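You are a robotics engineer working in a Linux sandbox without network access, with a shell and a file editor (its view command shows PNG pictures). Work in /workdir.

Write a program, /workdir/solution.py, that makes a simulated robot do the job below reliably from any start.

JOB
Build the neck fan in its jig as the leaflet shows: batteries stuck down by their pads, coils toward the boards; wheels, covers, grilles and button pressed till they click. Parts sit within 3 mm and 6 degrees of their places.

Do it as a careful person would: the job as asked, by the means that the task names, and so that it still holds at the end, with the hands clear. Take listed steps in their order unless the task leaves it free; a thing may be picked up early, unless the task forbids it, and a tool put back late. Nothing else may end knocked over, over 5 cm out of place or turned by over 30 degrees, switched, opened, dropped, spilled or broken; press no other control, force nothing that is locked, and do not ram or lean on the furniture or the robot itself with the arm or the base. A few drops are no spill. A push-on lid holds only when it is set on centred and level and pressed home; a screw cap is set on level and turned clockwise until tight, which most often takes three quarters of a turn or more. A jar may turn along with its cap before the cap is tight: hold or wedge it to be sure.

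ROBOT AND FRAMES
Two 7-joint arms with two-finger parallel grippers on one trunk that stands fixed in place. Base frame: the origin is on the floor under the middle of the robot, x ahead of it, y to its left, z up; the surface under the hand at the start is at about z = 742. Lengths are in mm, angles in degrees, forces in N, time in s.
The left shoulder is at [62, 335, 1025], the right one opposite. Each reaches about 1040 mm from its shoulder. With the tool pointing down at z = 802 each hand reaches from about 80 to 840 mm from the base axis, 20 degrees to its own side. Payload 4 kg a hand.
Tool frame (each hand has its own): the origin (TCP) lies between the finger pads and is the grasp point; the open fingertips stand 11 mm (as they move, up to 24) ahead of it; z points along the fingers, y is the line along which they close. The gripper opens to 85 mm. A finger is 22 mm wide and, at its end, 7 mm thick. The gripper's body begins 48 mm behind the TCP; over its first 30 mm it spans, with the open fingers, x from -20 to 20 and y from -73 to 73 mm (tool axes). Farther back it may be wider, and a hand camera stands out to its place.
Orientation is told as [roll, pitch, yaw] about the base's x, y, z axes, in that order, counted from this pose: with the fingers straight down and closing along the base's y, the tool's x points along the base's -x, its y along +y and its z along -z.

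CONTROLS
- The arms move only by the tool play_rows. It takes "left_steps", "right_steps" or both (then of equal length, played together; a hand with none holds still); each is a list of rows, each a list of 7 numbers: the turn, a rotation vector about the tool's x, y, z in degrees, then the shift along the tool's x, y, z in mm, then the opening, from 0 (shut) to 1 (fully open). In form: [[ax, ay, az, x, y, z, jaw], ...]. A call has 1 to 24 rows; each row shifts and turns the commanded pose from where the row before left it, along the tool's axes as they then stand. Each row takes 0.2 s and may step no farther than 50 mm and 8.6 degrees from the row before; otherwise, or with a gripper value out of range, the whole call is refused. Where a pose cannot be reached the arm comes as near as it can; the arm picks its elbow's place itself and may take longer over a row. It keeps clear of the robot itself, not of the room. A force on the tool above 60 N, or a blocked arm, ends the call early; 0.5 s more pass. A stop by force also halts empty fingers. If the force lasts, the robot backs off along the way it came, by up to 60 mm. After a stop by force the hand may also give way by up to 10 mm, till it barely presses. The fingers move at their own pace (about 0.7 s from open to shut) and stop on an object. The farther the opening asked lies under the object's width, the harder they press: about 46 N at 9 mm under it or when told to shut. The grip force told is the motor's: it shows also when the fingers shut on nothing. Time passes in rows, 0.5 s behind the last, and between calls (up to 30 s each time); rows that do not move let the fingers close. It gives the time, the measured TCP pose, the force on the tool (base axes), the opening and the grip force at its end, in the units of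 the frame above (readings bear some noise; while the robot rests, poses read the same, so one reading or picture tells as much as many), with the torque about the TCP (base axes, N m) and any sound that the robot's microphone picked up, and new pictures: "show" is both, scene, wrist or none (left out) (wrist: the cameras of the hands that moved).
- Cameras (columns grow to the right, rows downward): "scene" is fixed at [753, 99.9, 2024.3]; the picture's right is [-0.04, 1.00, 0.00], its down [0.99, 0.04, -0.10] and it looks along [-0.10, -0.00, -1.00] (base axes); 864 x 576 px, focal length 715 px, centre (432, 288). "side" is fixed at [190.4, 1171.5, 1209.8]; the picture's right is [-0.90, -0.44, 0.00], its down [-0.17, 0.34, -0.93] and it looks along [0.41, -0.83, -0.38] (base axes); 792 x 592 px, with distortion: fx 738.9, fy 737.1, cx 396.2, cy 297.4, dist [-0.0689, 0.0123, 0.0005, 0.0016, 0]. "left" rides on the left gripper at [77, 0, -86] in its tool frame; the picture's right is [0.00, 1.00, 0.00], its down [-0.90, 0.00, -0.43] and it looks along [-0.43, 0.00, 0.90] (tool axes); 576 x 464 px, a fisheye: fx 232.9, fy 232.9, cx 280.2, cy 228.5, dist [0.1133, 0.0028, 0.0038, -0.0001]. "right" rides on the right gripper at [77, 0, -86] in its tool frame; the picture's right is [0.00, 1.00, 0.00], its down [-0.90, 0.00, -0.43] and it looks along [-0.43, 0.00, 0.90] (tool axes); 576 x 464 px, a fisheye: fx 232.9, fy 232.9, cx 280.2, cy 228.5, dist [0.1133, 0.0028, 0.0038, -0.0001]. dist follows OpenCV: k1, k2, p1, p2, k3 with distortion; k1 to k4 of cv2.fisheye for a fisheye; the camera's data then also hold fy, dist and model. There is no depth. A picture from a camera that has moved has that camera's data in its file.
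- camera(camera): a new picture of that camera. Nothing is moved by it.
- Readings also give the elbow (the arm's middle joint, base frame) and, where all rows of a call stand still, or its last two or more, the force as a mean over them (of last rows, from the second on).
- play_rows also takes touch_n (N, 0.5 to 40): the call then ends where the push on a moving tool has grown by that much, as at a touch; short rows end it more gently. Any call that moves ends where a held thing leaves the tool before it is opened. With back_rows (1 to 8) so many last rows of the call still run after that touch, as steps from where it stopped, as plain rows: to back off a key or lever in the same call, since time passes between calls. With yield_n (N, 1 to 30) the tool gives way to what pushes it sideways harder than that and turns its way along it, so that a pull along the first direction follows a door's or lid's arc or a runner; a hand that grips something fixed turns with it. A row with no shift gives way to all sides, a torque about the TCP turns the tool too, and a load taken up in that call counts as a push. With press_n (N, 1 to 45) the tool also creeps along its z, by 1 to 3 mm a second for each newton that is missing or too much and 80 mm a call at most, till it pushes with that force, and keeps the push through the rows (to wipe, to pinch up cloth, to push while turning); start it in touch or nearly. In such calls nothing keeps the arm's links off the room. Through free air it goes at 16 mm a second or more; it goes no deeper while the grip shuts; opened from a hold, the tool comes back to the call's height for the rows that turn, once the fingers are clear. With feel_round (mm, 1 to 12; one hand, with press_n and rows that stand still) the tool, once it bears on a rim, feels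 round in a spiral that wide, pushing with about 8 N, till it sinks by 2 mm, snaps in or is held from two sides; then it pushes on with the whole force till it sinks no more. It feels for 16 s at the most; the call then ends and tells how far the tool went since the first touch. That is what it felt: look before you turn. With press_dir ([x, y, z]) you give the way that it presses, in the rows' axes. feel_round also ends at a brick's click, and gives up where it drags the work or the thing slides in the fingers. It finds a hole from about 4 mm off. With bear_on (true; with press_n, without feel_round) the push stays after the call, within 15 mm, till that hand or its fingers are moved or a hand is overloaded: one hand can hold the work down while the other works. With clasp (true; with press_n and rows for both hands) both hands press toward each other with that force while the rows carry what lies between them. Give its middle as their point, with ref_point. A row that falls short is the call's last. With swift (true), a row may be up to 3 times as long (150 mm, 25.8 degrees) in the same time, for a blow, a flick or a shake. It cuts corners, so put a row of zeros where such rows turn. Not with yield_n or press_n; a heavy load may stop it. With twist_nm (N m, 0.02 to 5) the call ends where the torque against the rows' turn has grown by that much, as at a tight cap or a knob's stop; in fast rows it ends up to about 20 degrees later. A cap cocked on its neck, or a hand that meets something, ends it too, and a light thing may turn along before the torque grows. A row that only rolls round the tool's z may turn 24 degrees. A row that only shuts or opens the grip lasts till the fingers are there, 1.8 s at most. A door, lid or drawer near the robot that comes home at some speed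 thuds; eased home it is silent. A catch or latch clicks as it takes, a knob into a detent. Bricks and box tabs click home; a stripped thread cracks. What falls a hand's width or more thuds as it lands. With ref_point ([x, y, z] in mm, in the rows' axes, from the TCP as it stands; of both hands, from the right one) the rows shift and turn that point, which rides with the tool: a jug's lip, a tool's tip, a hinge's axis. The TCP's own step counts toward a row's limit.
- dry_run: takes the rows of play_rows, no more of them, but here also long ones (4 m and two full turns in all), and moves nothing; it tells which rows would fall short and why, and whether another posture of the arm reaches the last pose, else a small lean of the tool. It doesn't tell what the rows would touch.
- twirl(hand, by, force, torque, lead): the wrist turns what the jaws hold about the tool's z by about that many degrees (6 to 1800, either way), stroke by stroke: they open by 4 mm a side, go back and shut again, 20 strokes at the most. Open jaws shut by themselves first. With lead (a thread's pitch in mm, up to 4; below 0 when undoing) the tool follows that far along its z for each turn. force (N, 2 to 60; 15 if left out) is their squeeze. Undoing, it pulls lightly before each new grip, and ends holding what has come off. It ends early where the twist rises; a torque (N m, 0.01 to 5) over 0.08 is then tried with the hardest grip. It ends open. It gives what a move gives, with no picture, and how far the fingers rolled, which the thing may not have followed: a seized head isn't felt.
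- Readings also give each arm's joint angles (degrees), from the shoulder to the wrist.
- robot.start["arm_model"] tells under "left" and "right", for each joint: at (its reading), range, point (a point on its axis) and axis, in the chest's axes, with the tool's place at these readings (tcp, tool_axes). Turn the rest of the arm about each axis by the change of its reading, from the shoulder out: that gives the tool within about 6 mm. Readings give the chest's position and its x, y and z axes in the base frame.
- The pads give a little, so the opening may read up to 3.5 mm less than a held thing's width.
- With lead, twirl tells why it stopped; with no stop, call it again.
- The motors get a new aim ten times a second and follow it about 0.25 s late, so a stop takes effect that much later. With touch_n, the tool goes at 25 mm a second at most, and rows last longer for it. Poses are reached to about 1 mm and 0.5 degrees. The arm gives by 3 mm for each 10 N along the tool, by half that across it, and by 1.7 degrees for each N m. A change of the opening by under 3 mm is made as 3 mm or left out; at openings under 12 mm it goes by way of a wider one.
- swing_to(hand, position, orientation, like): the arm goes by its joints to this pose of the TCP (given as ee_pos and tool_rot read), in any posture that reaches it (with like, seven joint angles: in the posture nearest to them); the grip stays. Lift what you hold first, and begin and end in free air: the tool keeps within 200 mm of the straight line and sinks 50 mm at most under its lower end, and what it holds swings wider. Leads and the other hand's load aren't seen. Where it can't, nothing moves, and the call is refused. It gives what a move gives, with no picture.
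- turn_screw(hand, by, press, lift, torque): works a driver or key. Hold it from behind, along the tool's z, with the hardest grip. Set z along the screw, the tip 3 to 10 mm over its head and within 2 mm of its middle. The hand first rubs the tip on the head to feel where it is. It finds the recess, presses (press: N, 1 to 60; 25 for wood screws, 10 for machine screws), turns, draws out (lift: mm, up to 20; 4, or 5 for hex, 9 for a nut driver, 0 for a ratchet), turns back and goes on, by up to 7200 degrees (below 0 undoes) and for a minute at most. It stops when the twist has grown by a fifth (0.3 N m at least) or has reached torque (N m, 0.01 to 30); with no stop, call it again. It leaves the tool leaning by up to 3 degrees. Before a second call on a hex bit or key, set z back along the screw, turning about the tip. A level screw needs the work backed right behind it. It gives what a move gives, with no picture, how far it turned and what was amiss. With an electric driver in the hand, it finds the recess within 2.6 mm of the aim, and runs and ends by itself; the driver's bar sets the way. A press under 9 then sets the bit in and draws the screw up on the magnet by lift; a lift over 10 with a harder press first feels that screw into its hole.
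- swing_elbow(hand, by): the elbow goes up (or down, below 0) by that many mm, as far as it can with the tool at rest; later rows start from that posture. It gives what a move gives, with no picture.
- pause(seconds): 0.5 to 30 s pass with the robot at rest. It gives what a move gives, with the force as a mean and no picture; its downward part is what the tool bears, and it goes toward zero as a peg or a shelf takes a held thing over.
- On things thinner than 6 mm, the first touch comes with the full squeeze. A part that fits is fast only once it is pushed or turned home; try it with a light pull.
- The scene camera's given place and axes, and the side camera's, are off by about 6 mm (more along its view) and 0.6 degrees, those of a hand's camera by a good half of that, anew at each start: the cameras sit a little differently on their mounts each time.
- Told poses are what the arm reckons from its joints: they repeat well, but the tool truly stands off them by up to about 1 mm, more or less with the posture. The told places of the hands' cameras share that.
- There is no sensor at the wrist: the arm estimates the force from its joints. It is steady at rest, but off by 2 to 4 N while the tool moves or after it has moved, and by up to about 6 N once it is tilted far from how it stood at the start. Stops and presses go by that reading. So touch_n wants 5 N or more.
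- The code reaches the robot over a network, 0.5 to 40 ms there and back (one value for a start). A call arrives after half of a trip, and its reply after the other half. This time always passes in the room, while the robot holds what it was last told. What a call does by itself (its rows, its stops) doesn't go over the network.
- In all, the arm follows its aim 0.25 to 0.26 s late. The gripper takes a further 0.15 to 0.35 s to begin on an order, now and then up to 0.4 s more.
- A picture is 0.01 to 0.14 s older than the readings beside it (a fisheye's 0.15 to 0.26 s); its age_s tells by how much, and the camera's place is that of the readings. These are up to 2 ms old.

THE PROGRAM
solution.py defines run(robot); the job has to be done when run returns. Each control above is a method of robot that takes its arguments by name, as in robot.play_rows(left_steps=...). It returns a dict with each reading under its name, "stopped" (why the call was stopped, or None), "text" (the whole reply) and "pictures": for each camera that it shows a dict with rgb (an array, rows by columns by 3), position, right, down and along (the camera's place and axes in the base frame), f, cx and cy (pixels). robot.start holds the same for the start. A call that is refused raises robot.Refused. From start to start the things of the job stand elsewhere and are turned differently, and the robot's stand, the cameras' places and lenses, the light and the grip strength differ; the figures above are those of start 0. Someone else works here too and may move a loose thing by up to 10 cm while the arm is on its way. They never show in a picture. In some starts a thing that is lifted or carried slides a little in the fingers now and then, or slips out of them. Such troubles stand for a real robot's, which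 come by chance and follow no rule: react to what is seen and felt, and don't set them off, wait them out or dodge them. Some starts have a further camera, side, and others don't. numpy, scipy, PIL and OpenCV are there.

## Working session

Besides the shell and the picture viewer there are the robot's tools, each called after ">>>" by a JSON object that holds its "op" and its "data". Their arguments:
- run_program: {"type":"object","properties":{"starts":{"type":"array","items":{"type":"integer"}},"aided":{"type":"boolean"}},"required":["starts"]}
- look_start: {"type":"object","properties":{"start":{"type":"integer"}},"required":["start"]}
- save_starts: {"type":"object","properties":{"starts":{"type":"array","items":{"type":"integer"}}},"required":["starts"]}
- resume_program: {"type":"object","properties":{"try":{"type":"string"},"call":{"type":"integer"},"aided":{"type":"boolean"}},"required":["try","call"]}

Start 0 reads:
t: 0.0
left_ee_pos: [549.4, 421.3, 1021.8]
left_tool_rot: [0.0, 0.1, -0.1]
left_ft_force: [0.0, 0.0, 0.0]
left_moment: [0.0, 0.0, 0.0]
left_opening: 85.3
left_grasp_force: 0.1
left_joint angles: [20.2, 33.6, 55.0, 76.9, -27.2, 83.2, -146.6]
left_elbow: [286.2, 255.1, 1372.1]
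right_ee_pos: [453.2, -76.2, 1002.7]
right_tool_rot: [0.0, 0.0, 0.1]
right_ft_force: [0.0, 0.0, 0.0]
right_moment: [0.0, 0.0, 0.0]
right_opening: 85.3
right_grasp_force: 0.1
right_joint angles: [16.6, 25.9, -24.7, 83.8, 11.0, 72.6, 137.7]
right_elbow: [235.0, -284.0, 1404.9]
chest position: [0.2, -0.1, 1024.9]
chest axes: [[1.0, -0.0004, 0.0], [0.0004, 1.0, 0.0], [0.0, 0.0, 1.0]]
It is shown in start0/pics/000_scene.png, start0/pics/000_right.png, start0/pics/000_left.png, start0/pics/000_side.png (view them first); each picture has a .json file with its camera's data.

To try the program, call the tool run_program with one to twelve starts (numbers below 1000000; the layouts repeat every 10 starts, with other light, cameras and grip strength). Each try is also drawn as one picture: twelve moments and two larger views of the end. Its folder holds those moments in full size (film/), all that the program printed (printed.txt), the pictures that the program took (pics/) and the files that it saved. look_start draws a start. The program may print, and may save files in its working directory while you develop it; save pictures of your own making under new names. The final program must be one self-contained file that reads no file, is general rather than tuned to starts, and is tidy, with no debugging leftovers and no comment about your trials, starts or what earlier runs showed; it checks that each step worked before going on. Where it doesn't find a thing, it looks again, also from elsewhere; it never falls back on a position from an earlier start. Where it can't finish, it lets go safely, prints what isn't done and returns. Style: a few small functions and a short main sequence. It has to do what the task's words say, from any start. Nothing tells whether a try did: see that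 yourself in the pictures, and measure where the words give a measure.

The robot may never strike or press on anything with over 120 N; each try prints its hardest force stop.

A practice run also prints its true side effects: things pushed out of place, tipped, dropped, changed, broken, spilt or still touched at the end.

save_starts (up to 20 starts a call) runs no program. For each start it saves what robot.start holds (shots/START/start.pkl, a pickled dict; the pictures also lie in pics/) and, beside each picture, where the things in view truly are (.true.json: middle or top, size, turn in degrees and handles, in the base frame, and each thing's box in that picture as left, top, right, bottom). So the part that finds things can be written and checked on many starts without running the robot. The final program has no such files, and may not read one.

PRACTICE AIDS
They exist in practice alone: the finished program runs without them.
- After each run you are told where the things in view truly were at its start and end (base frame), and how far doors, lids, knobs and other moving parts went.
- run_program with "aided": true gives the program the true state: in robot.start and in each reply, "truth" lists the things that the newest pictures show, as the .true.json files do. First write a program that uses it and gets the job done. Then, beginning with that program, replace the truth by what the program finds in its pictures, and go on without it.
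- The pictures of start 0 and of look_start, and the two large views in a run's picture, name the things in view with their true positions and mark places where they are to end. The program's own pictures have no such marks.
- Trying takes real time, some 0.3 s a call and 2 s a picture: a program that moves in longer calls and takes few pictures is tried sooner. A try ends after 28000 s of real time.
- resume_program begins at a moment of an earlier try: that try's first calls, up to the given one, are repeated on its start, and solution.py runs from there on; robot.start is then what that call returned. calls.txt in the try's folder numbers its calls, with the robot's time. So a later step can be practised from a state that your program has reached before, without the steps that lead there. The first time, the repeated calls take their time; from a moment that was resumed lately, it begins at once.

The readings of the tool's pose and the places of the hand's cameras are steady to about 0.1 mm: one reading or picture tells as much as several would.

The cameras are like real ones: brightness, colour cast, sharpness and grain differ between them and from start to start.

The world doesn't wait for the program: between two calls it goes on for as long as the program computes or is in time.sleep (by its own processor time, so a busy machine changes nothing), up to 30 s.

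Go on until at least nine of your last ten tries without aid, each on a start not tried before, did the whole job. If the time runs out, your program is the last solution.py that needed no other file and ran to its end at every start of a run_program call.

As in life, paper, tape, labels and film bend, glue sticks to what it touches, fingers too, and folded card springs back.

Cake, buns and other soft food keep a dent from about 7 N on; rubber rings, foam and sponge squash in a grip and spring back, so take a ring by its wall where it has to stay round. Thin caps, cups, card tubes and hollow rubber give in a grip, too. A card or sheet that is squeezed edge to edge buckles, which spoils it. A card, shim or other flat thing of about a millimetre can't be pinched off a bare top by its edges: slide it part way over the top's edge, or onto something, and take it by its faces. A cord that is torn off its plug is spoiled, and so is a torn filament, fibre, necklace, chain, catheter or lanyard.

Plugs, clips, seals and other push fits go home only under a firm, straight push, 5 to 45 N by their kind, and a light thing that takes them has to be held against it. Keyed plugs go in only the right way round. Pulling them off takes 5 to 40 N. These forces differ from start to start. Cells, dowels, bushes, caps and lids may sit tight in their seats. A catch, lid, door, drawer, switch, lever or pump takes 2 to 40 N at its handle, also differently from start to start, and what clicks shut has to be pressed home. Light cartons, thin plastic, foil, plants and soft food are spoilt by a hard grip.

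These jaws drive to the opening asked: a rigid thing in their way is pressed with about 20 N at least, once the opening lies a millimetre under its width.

```bash
cd /workdir && ls -laR . | head -50 && cat start0/pics/*.json; nproc; python3 -c "import cv2, numpy, scipy; print(cv2.__version__, numpy.__version__, scipy.__version__)"
```

```text
.:
total 16
drwxr-xr-x  4 agent agent 4096 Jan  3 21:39 .
drwxr-xr-x 22 root  root  4096 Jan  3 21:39 ..
drwxr-xr-x  2 agent agent 4096 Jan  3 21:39 pics
drwxr-xr-x  3 agent agent 4096 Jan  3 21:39 start0

./pics:
total 8
drwxr-xr-x 2 agent agent 4096 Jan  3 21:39 .
drwxr-xr-x 4 agent agent 4096 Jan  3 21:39 ..

./start0:
total 12
drwxr-xr-x 3 agent agent 4096 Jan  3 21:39 .
drwxr-xr-x 4 agent agent 4096 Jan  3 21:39 ..
drwxr-xr-x 2 agent agent 4096 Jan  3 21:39 pics

./start0/pics:
total 2148
drwxr-xr-x 2 agent agent   4096 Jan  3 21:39 .
drwxr-xr-x 3 agent agent   4096 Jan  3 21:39 ..
-rw-r--r-- 1 agent agent    271 Jan  1  1970 000_left.json
-rw-r--r-- 1 agent agent 338661 Jan  1  1970 000_left.png
-rw-r--r-- 1 agent agent    268 Jan  1  1970 000_right.json
-rw-r--r-- 1 agent agent 412631 Jan  1  1970 000_right.png
-rw-r--r-- 1 agent agent    194 Jan  1  1970 000_scene.json
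-rw-r--r-- 1 agent agent 719487 Jan  1  1970 000_scene.png
-rw-r--r-- 1 agent agent    274 Jan  1  1970 000_side.json
-rw-r--r-- 1 agent agent 700227 Jan  1  1970 000_side.png
{"position": [471.7, 420.3, 1109.0], "right": [0.0018, 1.0, -0.0001], "down": [0.9033, -0.0016, 0.4291], "along": [0.4291, -0.0008, -0.9033], "f": 232.9, "cx": 280.2, "cy": 228.5, "fy": 232.9, "dist": [0.1133, 0.0028, 0.0038, -0.0001], "model": "fisheye", "age_s": 0.249}{"position": [375.6, -77.4, 1089.7], "right": [-0.0016, 1.0, 0.0013], "down": [0.9026, 0.0009, 0.4304], "along": [0.4304, 0.0019, -0.9026], "f": 232.9, "cx": 280.2, "cy": 228.5, "fy": 232.9, "dist": [0.1133, 0.0028, 0.0038, -0.0001], "model": "fisheye", "age_s": 0.23}{"position": [753.0, 99.9, 2024.3], "right": [-0.0386, 0.9993, 0.0], "down": [0.9943, 0.0384, -0.099], "along": [-0.0989, -0.0038, -0.9951], "f": 714.6, "cx": 432.0, "cy": 288.0, "age_s": 0.084}{"position": [190.4, 1171.5, 1209.8], "right": [-0.896, -0.444, 0.0], "down": [-0.1666, 0.3362, -0.9269], "along": [0.4115, -0.8306, -0.3752], "f": 738.9, "cx": 396.2, "cy": 297.4, "fy": 737.1, "dist": [-0.0689, 0.0123, 0.0005, 0.0016, 0], "model": "radial", "age_s": 0.086}2
4.12.0 2.3.5 1.16.1
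```

View /workdir/start0/pics/000_scene.png

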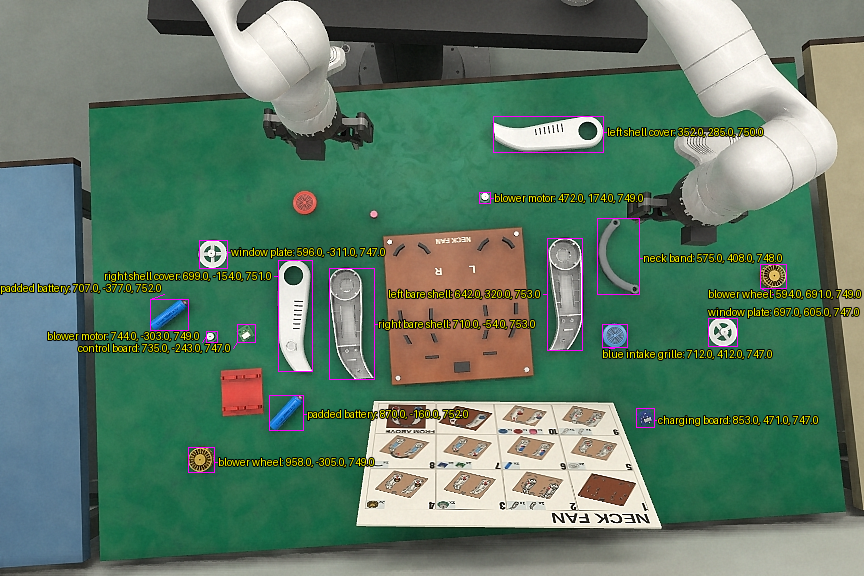

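View /workdir/start0/pics/000_right.png

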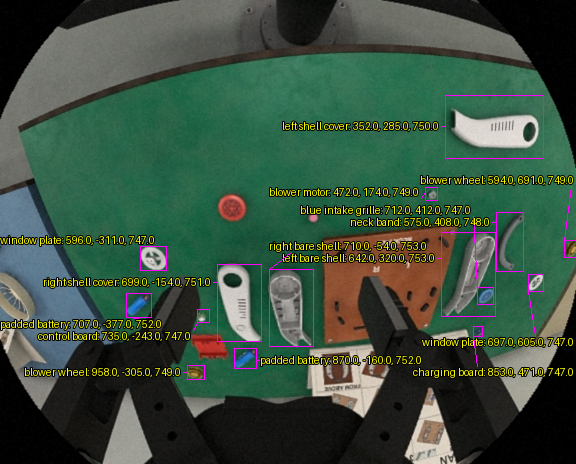

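View /workdir/start0/pics/000_left.png

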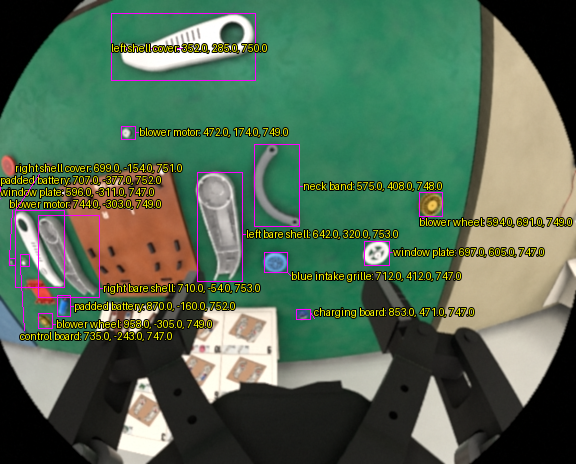

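View /workdir/start0/pics/000_side.png

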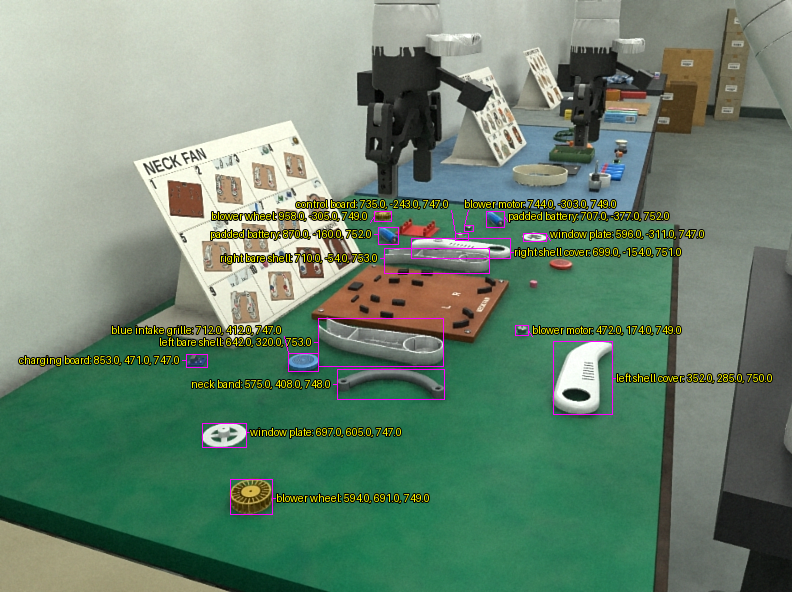

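>>> {"op": "save_starts", "data": {"starts": [0,1,2,3,4,5,6,7,8,9,10,11,12,13,14,15,16,17,18,19]}}

```text
shots/0: start.pkl, pics/000_scene.true.json, pics/000_right.true.json, pics/000_left.true.json, pics/000_side.true.json
shots/1: start.pkl, pics/000_scene.true.json, pics/000_right.true.json, pics/000_left.true.json, pics/000_side.true.json
shots/2: start.pkl, pics/000_scene.true.json, pics/000_right.true.json, pics/000_left.true.json, pics/000_side.true.json
shots/3: start.pkl, pics/000_scene.true.json, pics/000_right.true.json, pics/000_left.true.json, pics/000_side.true.json
shots/4: start.pkl, pics/000_scene.true.json, pics/000_right.true.json, pics/000_left.true.json, pics/000_side.true.json
shots/5: start.pkl, pics/000_scene.true.json, pics/000_right.true.json, pics/000_left.true.json, pics/000_side.true.json
shots/6: start.pkl, pics/000_scene.true.json, pics/000_right.true.json, pics/000_left.true.json, pics/000_side.true.json
shots/7: start.pkl, pics/000_scene.true.json, pics/000_right.true.json, pics/000_left.true.json, pics/000_side.true.json
shots/8: start.pkl, pics/000_scene.true.json, pics/000_right.true.json, pics/000_left.true.json, pics/000_side.true.json
shots/9: start.pkl, pics/000_scene.true.json, pics/000_right.true.json, pics/000_left.true.json, pics/000_side.true.json
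shots/10: start.pkl, pics/000_scene.true.json, pics/000_right.true.json, pics/000_left.true.json, pics/000_side.true.json
shots/11: start.pkl, pics/000_scene.true.json, pics/000_right.true.json, pics/000_left.true.json, pics/000_side.true.json
shots/12: start.pkl, pics/000_scene.true.json, pics/000_right.true.json, pics/000_left.true.json, pics/000_side.true.json
shots/13: start.pkl, pics/000_scene.true.json, pics/000_right.true.json, pics/000_left.true.json, pics/000_side.true.json
shots/14: start.pkl, pics/000_scene.true.json, pics/000_right.true.json, pics/000_left.true.json, pics/000_side.true.json
shots/15: start.pkl, pics/000_scene.true.json, pics/000_right.true.json, pics/000_left.true.json, pics/000_side.true.json
shots/16: start.pkl, pics/000_scene.true.json, pics/000_right.true.json, pics/000_left.true.json, pics/000_side.true.json
shots/17: start.pkl, pics/000_scene.true.json, pics/000_right.true.json, pics/000_left.true.json, pics/000_side.true.json
shots/18: start.pkl, pics/000_scene.true.json, pics/000_right.true.json, pics/000_left.true.json, pics/000_side.true.json
shots/19: start.pkl, pics/000_scene.true.json, pics/000_right.true.json, pics/000_left.true.json, pics/000_side.true.json
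```

```bash
cd /workdir && ls shots/0 shots/0/pics; cat shots/0/pics/000_scene.true.json; python3 -c "
import pickle
s=pickle.load(open('shots/0/start.pkl','rb'))
for k,v in s.items():
    if k=='pictures':
        for c,p in v.items(): print(c,{a:(b if a!='rgb' else b.shape) for a,b in p.items()})
    else: print(k,':',v)
"
```

```text
shots/0:
pics
start.pkl

shots/0/pics:
000_left.json
000_left.png
000_left.true.json
000_right.json
000_right.png
000_right.true.json
000_scene.json
000_scene.png
000_scene.true.json
000_side.json
000_side.png
000_side.true.json
{"time_s": 0.0, "things": [{"name": "left bare shell", "centre": [642.0, 320.0, 753.0], "size": [68.0, 196.0, 22.0], "yaw": -84.0, "tilt": 0, "foot_top_z": [742.0, 764.0], "box": [547, 238, 582, 350]}, {"name": "blower motor", "centre": [472.0, 174.0, 749.0], "size": [20.0, 20.0, 14.0], "yaw": 168.0, "tilt": 0, "foot_top_z": [742.0, 756.0], "box": [479, 192, 490, 203]}, {"name": "window plate", "centre": [697.0, 605.0, 747.0], "size": [51.0, 51.0, 10.0], "yaw": -142.0, "tilt": 0, "foot_top_z": [742.0, 752.0], "box": [708, 318, 737, 346]}, {"name": "padded battery", "centre": [870.0, -160.0, 752.0], "size": [71.0, 18.0, 19.0], "yaw": 140.0, "tilt": 0, "foot_top_z": [742.0, 762.0], "box": [269, 395, 303, 430]}, {"name": "charging board", "centre": [853.0, 471.0, 747.0], "size": [24.0, 24.0, 10.0], "yaw": -64.0, "tilt": 0, "foot_top_z": [742.0, 752.0], "box": [636, 408, 654, 427]}, {"name": "right bare shell", "centre": [710.0, -54.0, 753.0], "size": [68.0, 196.0, 22.0], "yaw": -84.0, "tilt": 0, "foot_top_z": [742.0, 764.0], "box": [329, 268, 374, 379]}, {"name": "blower motor", "centre": [744.0, -303.0, 749.0], "size": [20.0, 20.0, 14.0], "yaw": 34.0, "tilt": 0, "foot_top_z": [742.0, 756.0], "box": [206, 331, 217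, 342]}, {"name": "window plate", "centre": [596.0, -311.0, 747.0], "size": [51.0, 51.0, 10.0], "yaw": 4.0, "tilt": 0, "foot_top_z": [742.0, 752.0], "box": [199, 240, 227, 268]}, {"name": "padded battery", "centre": [707.0, -377.0, 752.0], "size": [71.0, 18.0, 19.0], "yaw": 131.0, "tilt": 0, "foot_top_z": [742.0, 762.0], "box": [150, 299, 188, 330]}, {"name": "control board", "centre": [735.0, -243.0, 747.0], "size": [24.0, 24.0, 10.0], "yaw": -55.0, "tilt": 0, "foot_top_z": [742.0, 752.0], "box": [237, 324, 255, 342]}, {"name": "neck band", "centre": [575.0, 408.0, 748.0], "size": [139.0, 54.0, 12.0], "yaw": -163.0, "tilt": 0, "foot_top_z": [742.0, 754.0], "box": [597, 218, 639, 294]}, {"name": "blower wheel", "centre": [594.0, 691.0, 749.0], "size": [41.0, 39.0, 13.0], "yaw": -60.0, "tilt": 0, "foot_top_z": [742.0, 755.0], "box": [760, 264, 786, 288]}, {"name": "left shell cover", "centre": [352.0, 285.0, 750.0], "size": [68.0, 196.0, 15.0], "yaw": -170.0, "tilt": 0, "foot_top_z": [742.0, 757.0], "box": [493, 116, 603, 152]}, {"name": "blue intake grille", "centre": [712.0, 412.0, 747.0], "size": [42.0, 42.0, 9.0], "yaw": -76.0, "tilt": 0, "foot_top_z": [742.0, 751.0], "box": [602, 324, 627, 347]}, {"name": "blower wheel", "centre": [958.0, -305.0, 749.0], "size": [41.0, 39.0, 13.0], "yaw": 148.0, "tilt": 0, "foot_top_z": [742.0, 755.0], "box": [188, 447, 214, 472]}, {"name": "right shell cover", "centre": [699.0, -154.0, 751.0], "size": [68.0, 196.0, 18.0], "yaw": -89.0, "tilt": 0, "foot_top_z": [742.0, 760.0], "box": [278, 260, 312, 371]}]}stopped : None
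text : t: 0.0
left_ee_pos: [549.4, 421.3, 1021.8]
left_tool_rot: [0.0, 0.1, -0.1]
left_ft_force: [0.0, 0.0, 0.0]
left_moment: [0.0, 0.0, 0.0]
left_opening: 85.3
left_grasp_force: 0.1
left_joint angles: [20.2, 33.6, 55.0, 76.9, -27.2, 83.2, -146.6]
left_elbow: [286.2, 255.1, 1372.1]
right_ee_pos: [453.2, -76.2, 1002.7]
right_tool_rot: [0.0, 0.0, 0.1]
right_ft_force: [0.0, 0.0, 0.0]
right_moment: [0.0, 0.0, 0.0]
right_opening: 85.3
right_grasp_force: 0.1
right_joint angles: [16.6, 25.9, -24.7, 83.8, 11.0, 72.6, 137.7]
right_elbow: [235.0, -284.0, 1404.9]
chest position: [0.2, -0.1, 1024.9]
chest axes: [[1.0, -0.0004, 0.0], [0.0004, 1.0, 0.0], [0.0, 0.0, 1.0]]
t : 0.0
left_ee_pos : [549.4, 421.3, 1021.8]
left_tool_rot : [0.0, 0.1, -0.1]
left_ft_force : [0.0, 0.0, 0.0]
left_moment : [0.0, 0.0, 0.0]
left_opening : 85.3
left_grasp_force : 0.1
left_joint angles : [20.2, 33.6, 55.0, 76.9, -27.2, 83.2, -146.6]
left_elbow : [286.2, 255.1, 1372.1]
right_ee_pos : [453.2, -76.2, 1002.7]
right_tool_rot : [0.0, 0.0, 0.1]
right_ft_force : [0.0, 0.0, 0.0]
right_moment : [0.0, 0.0, 0.0]
right_opening : 85.3
right_grasp_force : 0.1
right_joint angles : [16.6, 25.9, -24.7, 83.8, 11.0, 72.6, 137.7]
right_elbow : [235.0, -284.0, 1404.9]
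chest position : [0.2, -0.1, 1024.9]
chest axes : [[1.0, -0.0004, 0.0], [0.0004, 1.0, 0.0], [0.0, 0.0, 1.0]]
scene {'position': array([ 753. ,   99.9, 2024.3]), 'right': array([-0.0386,  0.9993,  0.    ]), 'down': array([ 0.9943,  0.0384, -0.099 ]), 'along': array([-0.0989, -0.0038, -0.9951]), 'f': 714.6, 'cx': 432.0, 'cy': 288.0, 'age_s': 0.084, 'rgb': (576, 864, 3)}
right {'position': array([ 375.6,  -77.4, 1089.7]), 'right': array([-0.0016,  1.    ,  0.0013]), 'down': array([9.026e-01, 9.000e-04, 4.304e-01]), 'along': array([ 0.4304,  0.0019, -0.9026]), 'f': 232.9, 'cx': 280.2, 'cy': 228.5, 'fy': 232.9, 'dist': array([ 1.133e-01,  2.800e-03,  3.800e-03, -1.000e-04]), 'model': 'fisheye', 'age_s': 0.23, 'rgb': (464, 576, 3)}
left {'position': array([ 471.7,  420.3, 1109. ]), 'right': array([ 1.8e-03,  1.0e+00, -1.0e-04]), 'down': array([ 0.9033, -0.0016,  0.4291]), 'along': array([ 4.291e-01, -8.000e-04, -9.033e-01]), 'f': 232.9, 'cx': 280.2, 'cy': 228.5, 'fy': 232.9, 'dist': array([ 1.133e-01,  2.800e-03,  3.800e-03, -1.000e-04]), 'model': 'fisheye', 'age_s': 0.249, 'rgb': (464, 576, 3)}
side {'position': array([ 190.4, 1171.5, 1209.8]), 'right': array([-0.896, -0.444,  0.   ]), 'down': array([-0.1666,  0.3362, -0.9269]), 'along': array([ 0.4115, -0.8306, -0.3752]), 'f': 738.9, 'cx': 396.2, 'cy': 297.4, 'fy': 737.1, 'dist': array([-0.0689,  0.0123,  0.0005,  0.0016,  0.    ]), 'model': 'radial', 'age_s': 0.086, 'rgb': (592, 792, 3)}
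arm_model : {'left': {'at': [20.23, 33.65, 55.03, 76.89, -27.22, 83.15, -146.62], 'range': [[-175.0, 175.0], [-126.0, 126.0], [-175.0, 175.0], [2.0, 145.0], [-175.0, 175.0], [-117.0, 117.0], [-175.0, 175.0]], 'point': [[60.0, 330.0, -128.4], [61.9, 335.0, 0.0], [173.4, 300.7, 175.1], [285.6, 255.5, 347.4], [461.4, 364.1, 319.4], [549.4, 421.7, 306.6], [549.4, 421.4, 139.1]], 'axis': [[0.0, 0.0, -1.0], [0.3457, 0.9383, 0.0], [0.5199, -0.1916, 0.8324], [-0.4419, 0.7737, 0.4541], [0.8299, 0.5448, -0.1205], [-0.5488, 0.836, -0.0001], [-0.001, -0.0008, -1.0]], 'slides': [False, False, False, False, False, False, False], 'tcp': [549.2, 421.3, -2.9], 'tool_axes': [[-1.0, 0.0017, 0.001], [0.0017, 1.0, -0.0008], [-0.001, -0.0008, -1.0]]}, 'right': {'at': [16.61, 25.88, -24.7, 83.83, 11.02, 72.62, 137.69], 'range': [[-175.0, 175.0], [-126.0, 126.0], [-175.0, 175.0], [2.0, 145.0], [-175.0, 175.0], [-117.0, 117.0], [-175.0, 175.0]], 'point': [[60.0, -330.0, -128.4], [61.5, -335.2, 0.0], [151.4, -315.0, 189.3], [235.4, -283.9, 379.7], [378.4, -144.8, 318.8], [453.0, -76.5, 287.3], [453.0, -76.3, 119.8]], 'axis': [[0.0, 0.0, 1.0], [-0.2859, 0.9583, 0.0], [-0.4183, -0.1248, -0.8997], [-0.6199, 0.7632, 0.1824], [-0.7049, -0.6438, 0.2977], [-0.6743, 0.7384, 0.0], [-0.0008, -0.0007, 1.0]], 'slides': [False, False, False, False, False, False, False], 'tcp': [453.1, -76.2, -22.2], 'tool_axes': [[-1.0, -0.0016, -0.0008], [-0.0016, 1.0, 0.0007], [0.0008, 0.0007, -1.0]]}}
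```

>>> {"op": "look_start", "data": {"start": 1}}

```text
t: 0.0
left_ee_pos: [435.3, 325.6, 1086.2]
left_tool_rot: [-0.1, -0.1, 0.0]
left_ft_force: [0.0, 0.0, 0.0]
left_moment: [0.0, 0.0, 0.0]
left_opening: 85.3
left_grasp_force: 0.0
left_joint angles: [-53.0, 27.5, -82.8, 88.0, 27.2, 88.4, 150.3]
left_elbow: [165.1, 487.0, 1401.0]
right_ee_pos: [453.9, -74.1, 1062.8]
right_tool_rot: [0.0, 0.0, 0.0]
right_ft_force: [0.0, 0.0, 0.0]
right_moment: [0.0, 0.0, 0.0]
right_opening: 85.3
right_grasp_force: 0.1
right_joint angles: [21.5, 23.3, -17.9, 75.1, 7.0, 82.6, 141.1]
right_elbow: [214.9, -275.1, 1412.0]
chest position: [-0.1, -0.1, 1024.7]
chest axes: [[1.0, -0.0004, 0.0], [0.0004, 1.0, 0.0], [0.0, 0.0, 1.0]]
pictures: runs/002_start1/pics/000_scene.png, runs/002_start1/pics/000_right.png, runs/002_start1/pics/000_left.png, runs/002_start1/pics/000_side.png
```

```bash
cd /workdir && mkdir -p tmp && python3 -c "
import pickle, numpy as np, cv2
for part in range(3):
    ims=[]
    for i in range(part*4, part*4+4):
        s=pickle.load(open(f'shots/{i}/start.pkl','rb'))
        im=s['pictures']['scene']['rgb'][:,:,::-1].copy()
        cv2.putText(im,str(i),(10,30),0,1,(0,0,255),2)
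        ims.append(im)
        print(i, im.shape, list(s['pictures']), s['pictures']['scene']['position'], s['pictures']['scene']['along'],s['pictures']['scene']['f'], s['chest position'])
    cv2.imwrite(f'tmp/m{part}.png', np.vstack([np.hstack(ims[:2]),np.hstack(ims[2:])]))
"
```

```text
0 (576, 864, 3) ['scene', 'right', 'left', 'side'] [ 753.    99.9 2024.3] [-0.0989 -0.0038 -0.9951] 714.6 [0.2, -0.1, 1024.9]
1 (576, 864, 3) ['scene', 'right', 'left', 'side'] [ 308.6  383.7 1945.1] [ 0.2301 -0.1646 -0.9591] 681.7 [-0.1, -0.1, 1024.7]
2 (576, 864, 3) ['scene', 'right', 'left', 'side'] [ 856.9  -43.5 1911.8] [-0.2208  0.0684 -0.9729] 738.9 [0.1, -0.1, 1024.8]
3 (576, 864, 3) ['scene', 'right', 'left', 'side'] [ 200.4    5.  1833.1] [ 0.3161 -0.0371 -0.948 ] 702.9 [-0.2, -0.0, 1024.7]
4 (576, 864, 3) ['scene', 'right', 'left', 'side'] [ 879.1  -11.2 1893.5] [-0.2509  0.0255 -0.9677] 753.7 [0.1, -0.2, 1024.9]
5 (576, 864, 3) ['scene', 'right', 'left', 'side'] [ 762.9  149.4 1909.7] [-0.2671  0.0394 -0.9629] 658.3 [0.2, 0.0, 1025.0]
6 (576, 864, 3) ['scene', 'right', 'left', 'side'] [ 289.4  123.9 2013.6] [ 0.1614  0.0092 -0.9869] 664.3 [-0.2, 0.2, 1024.6]
7 (576, 864, 3) ['scene', 'right', 'left', 'side'] [ 864.2  -24.8 1956.3] [-0.1982 -0.0157 -0.98  ] 691.7 [0.1, -0.4, 1024.8]
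8 (576, 864, 3) ['scene', 'right', 'left', 'side'] [ 812.1 -143.3 2259.9] [-0.1113  0.148  -0.9827] 731.3 [-0.0, -0.1, 1024.9]
9 (576, 864, 3) ['scene', 'right', 'left', 'side'] [ 782.4 -195.9 1857.5] [-0.1241  0.1997 -0.972 ] 541.6 [-0.0, 0.0, 1024.8]
10 (576, 864, 3) ['scene', 'right', 'left', 'side'] [ 324.5  118.6 2030.7] [ 0.1375 -0.0102 -0.9905] 611.2 [0.1, -0.0, 1024.8]
11 (576, 864, 3) ['scene', 'right', 'left', 'side'] [ 686.9  120.3 1979. ] [-0.1729  0.0523 -0.9835] 545.7 [-0.1, 0.0, 1024.7]
```

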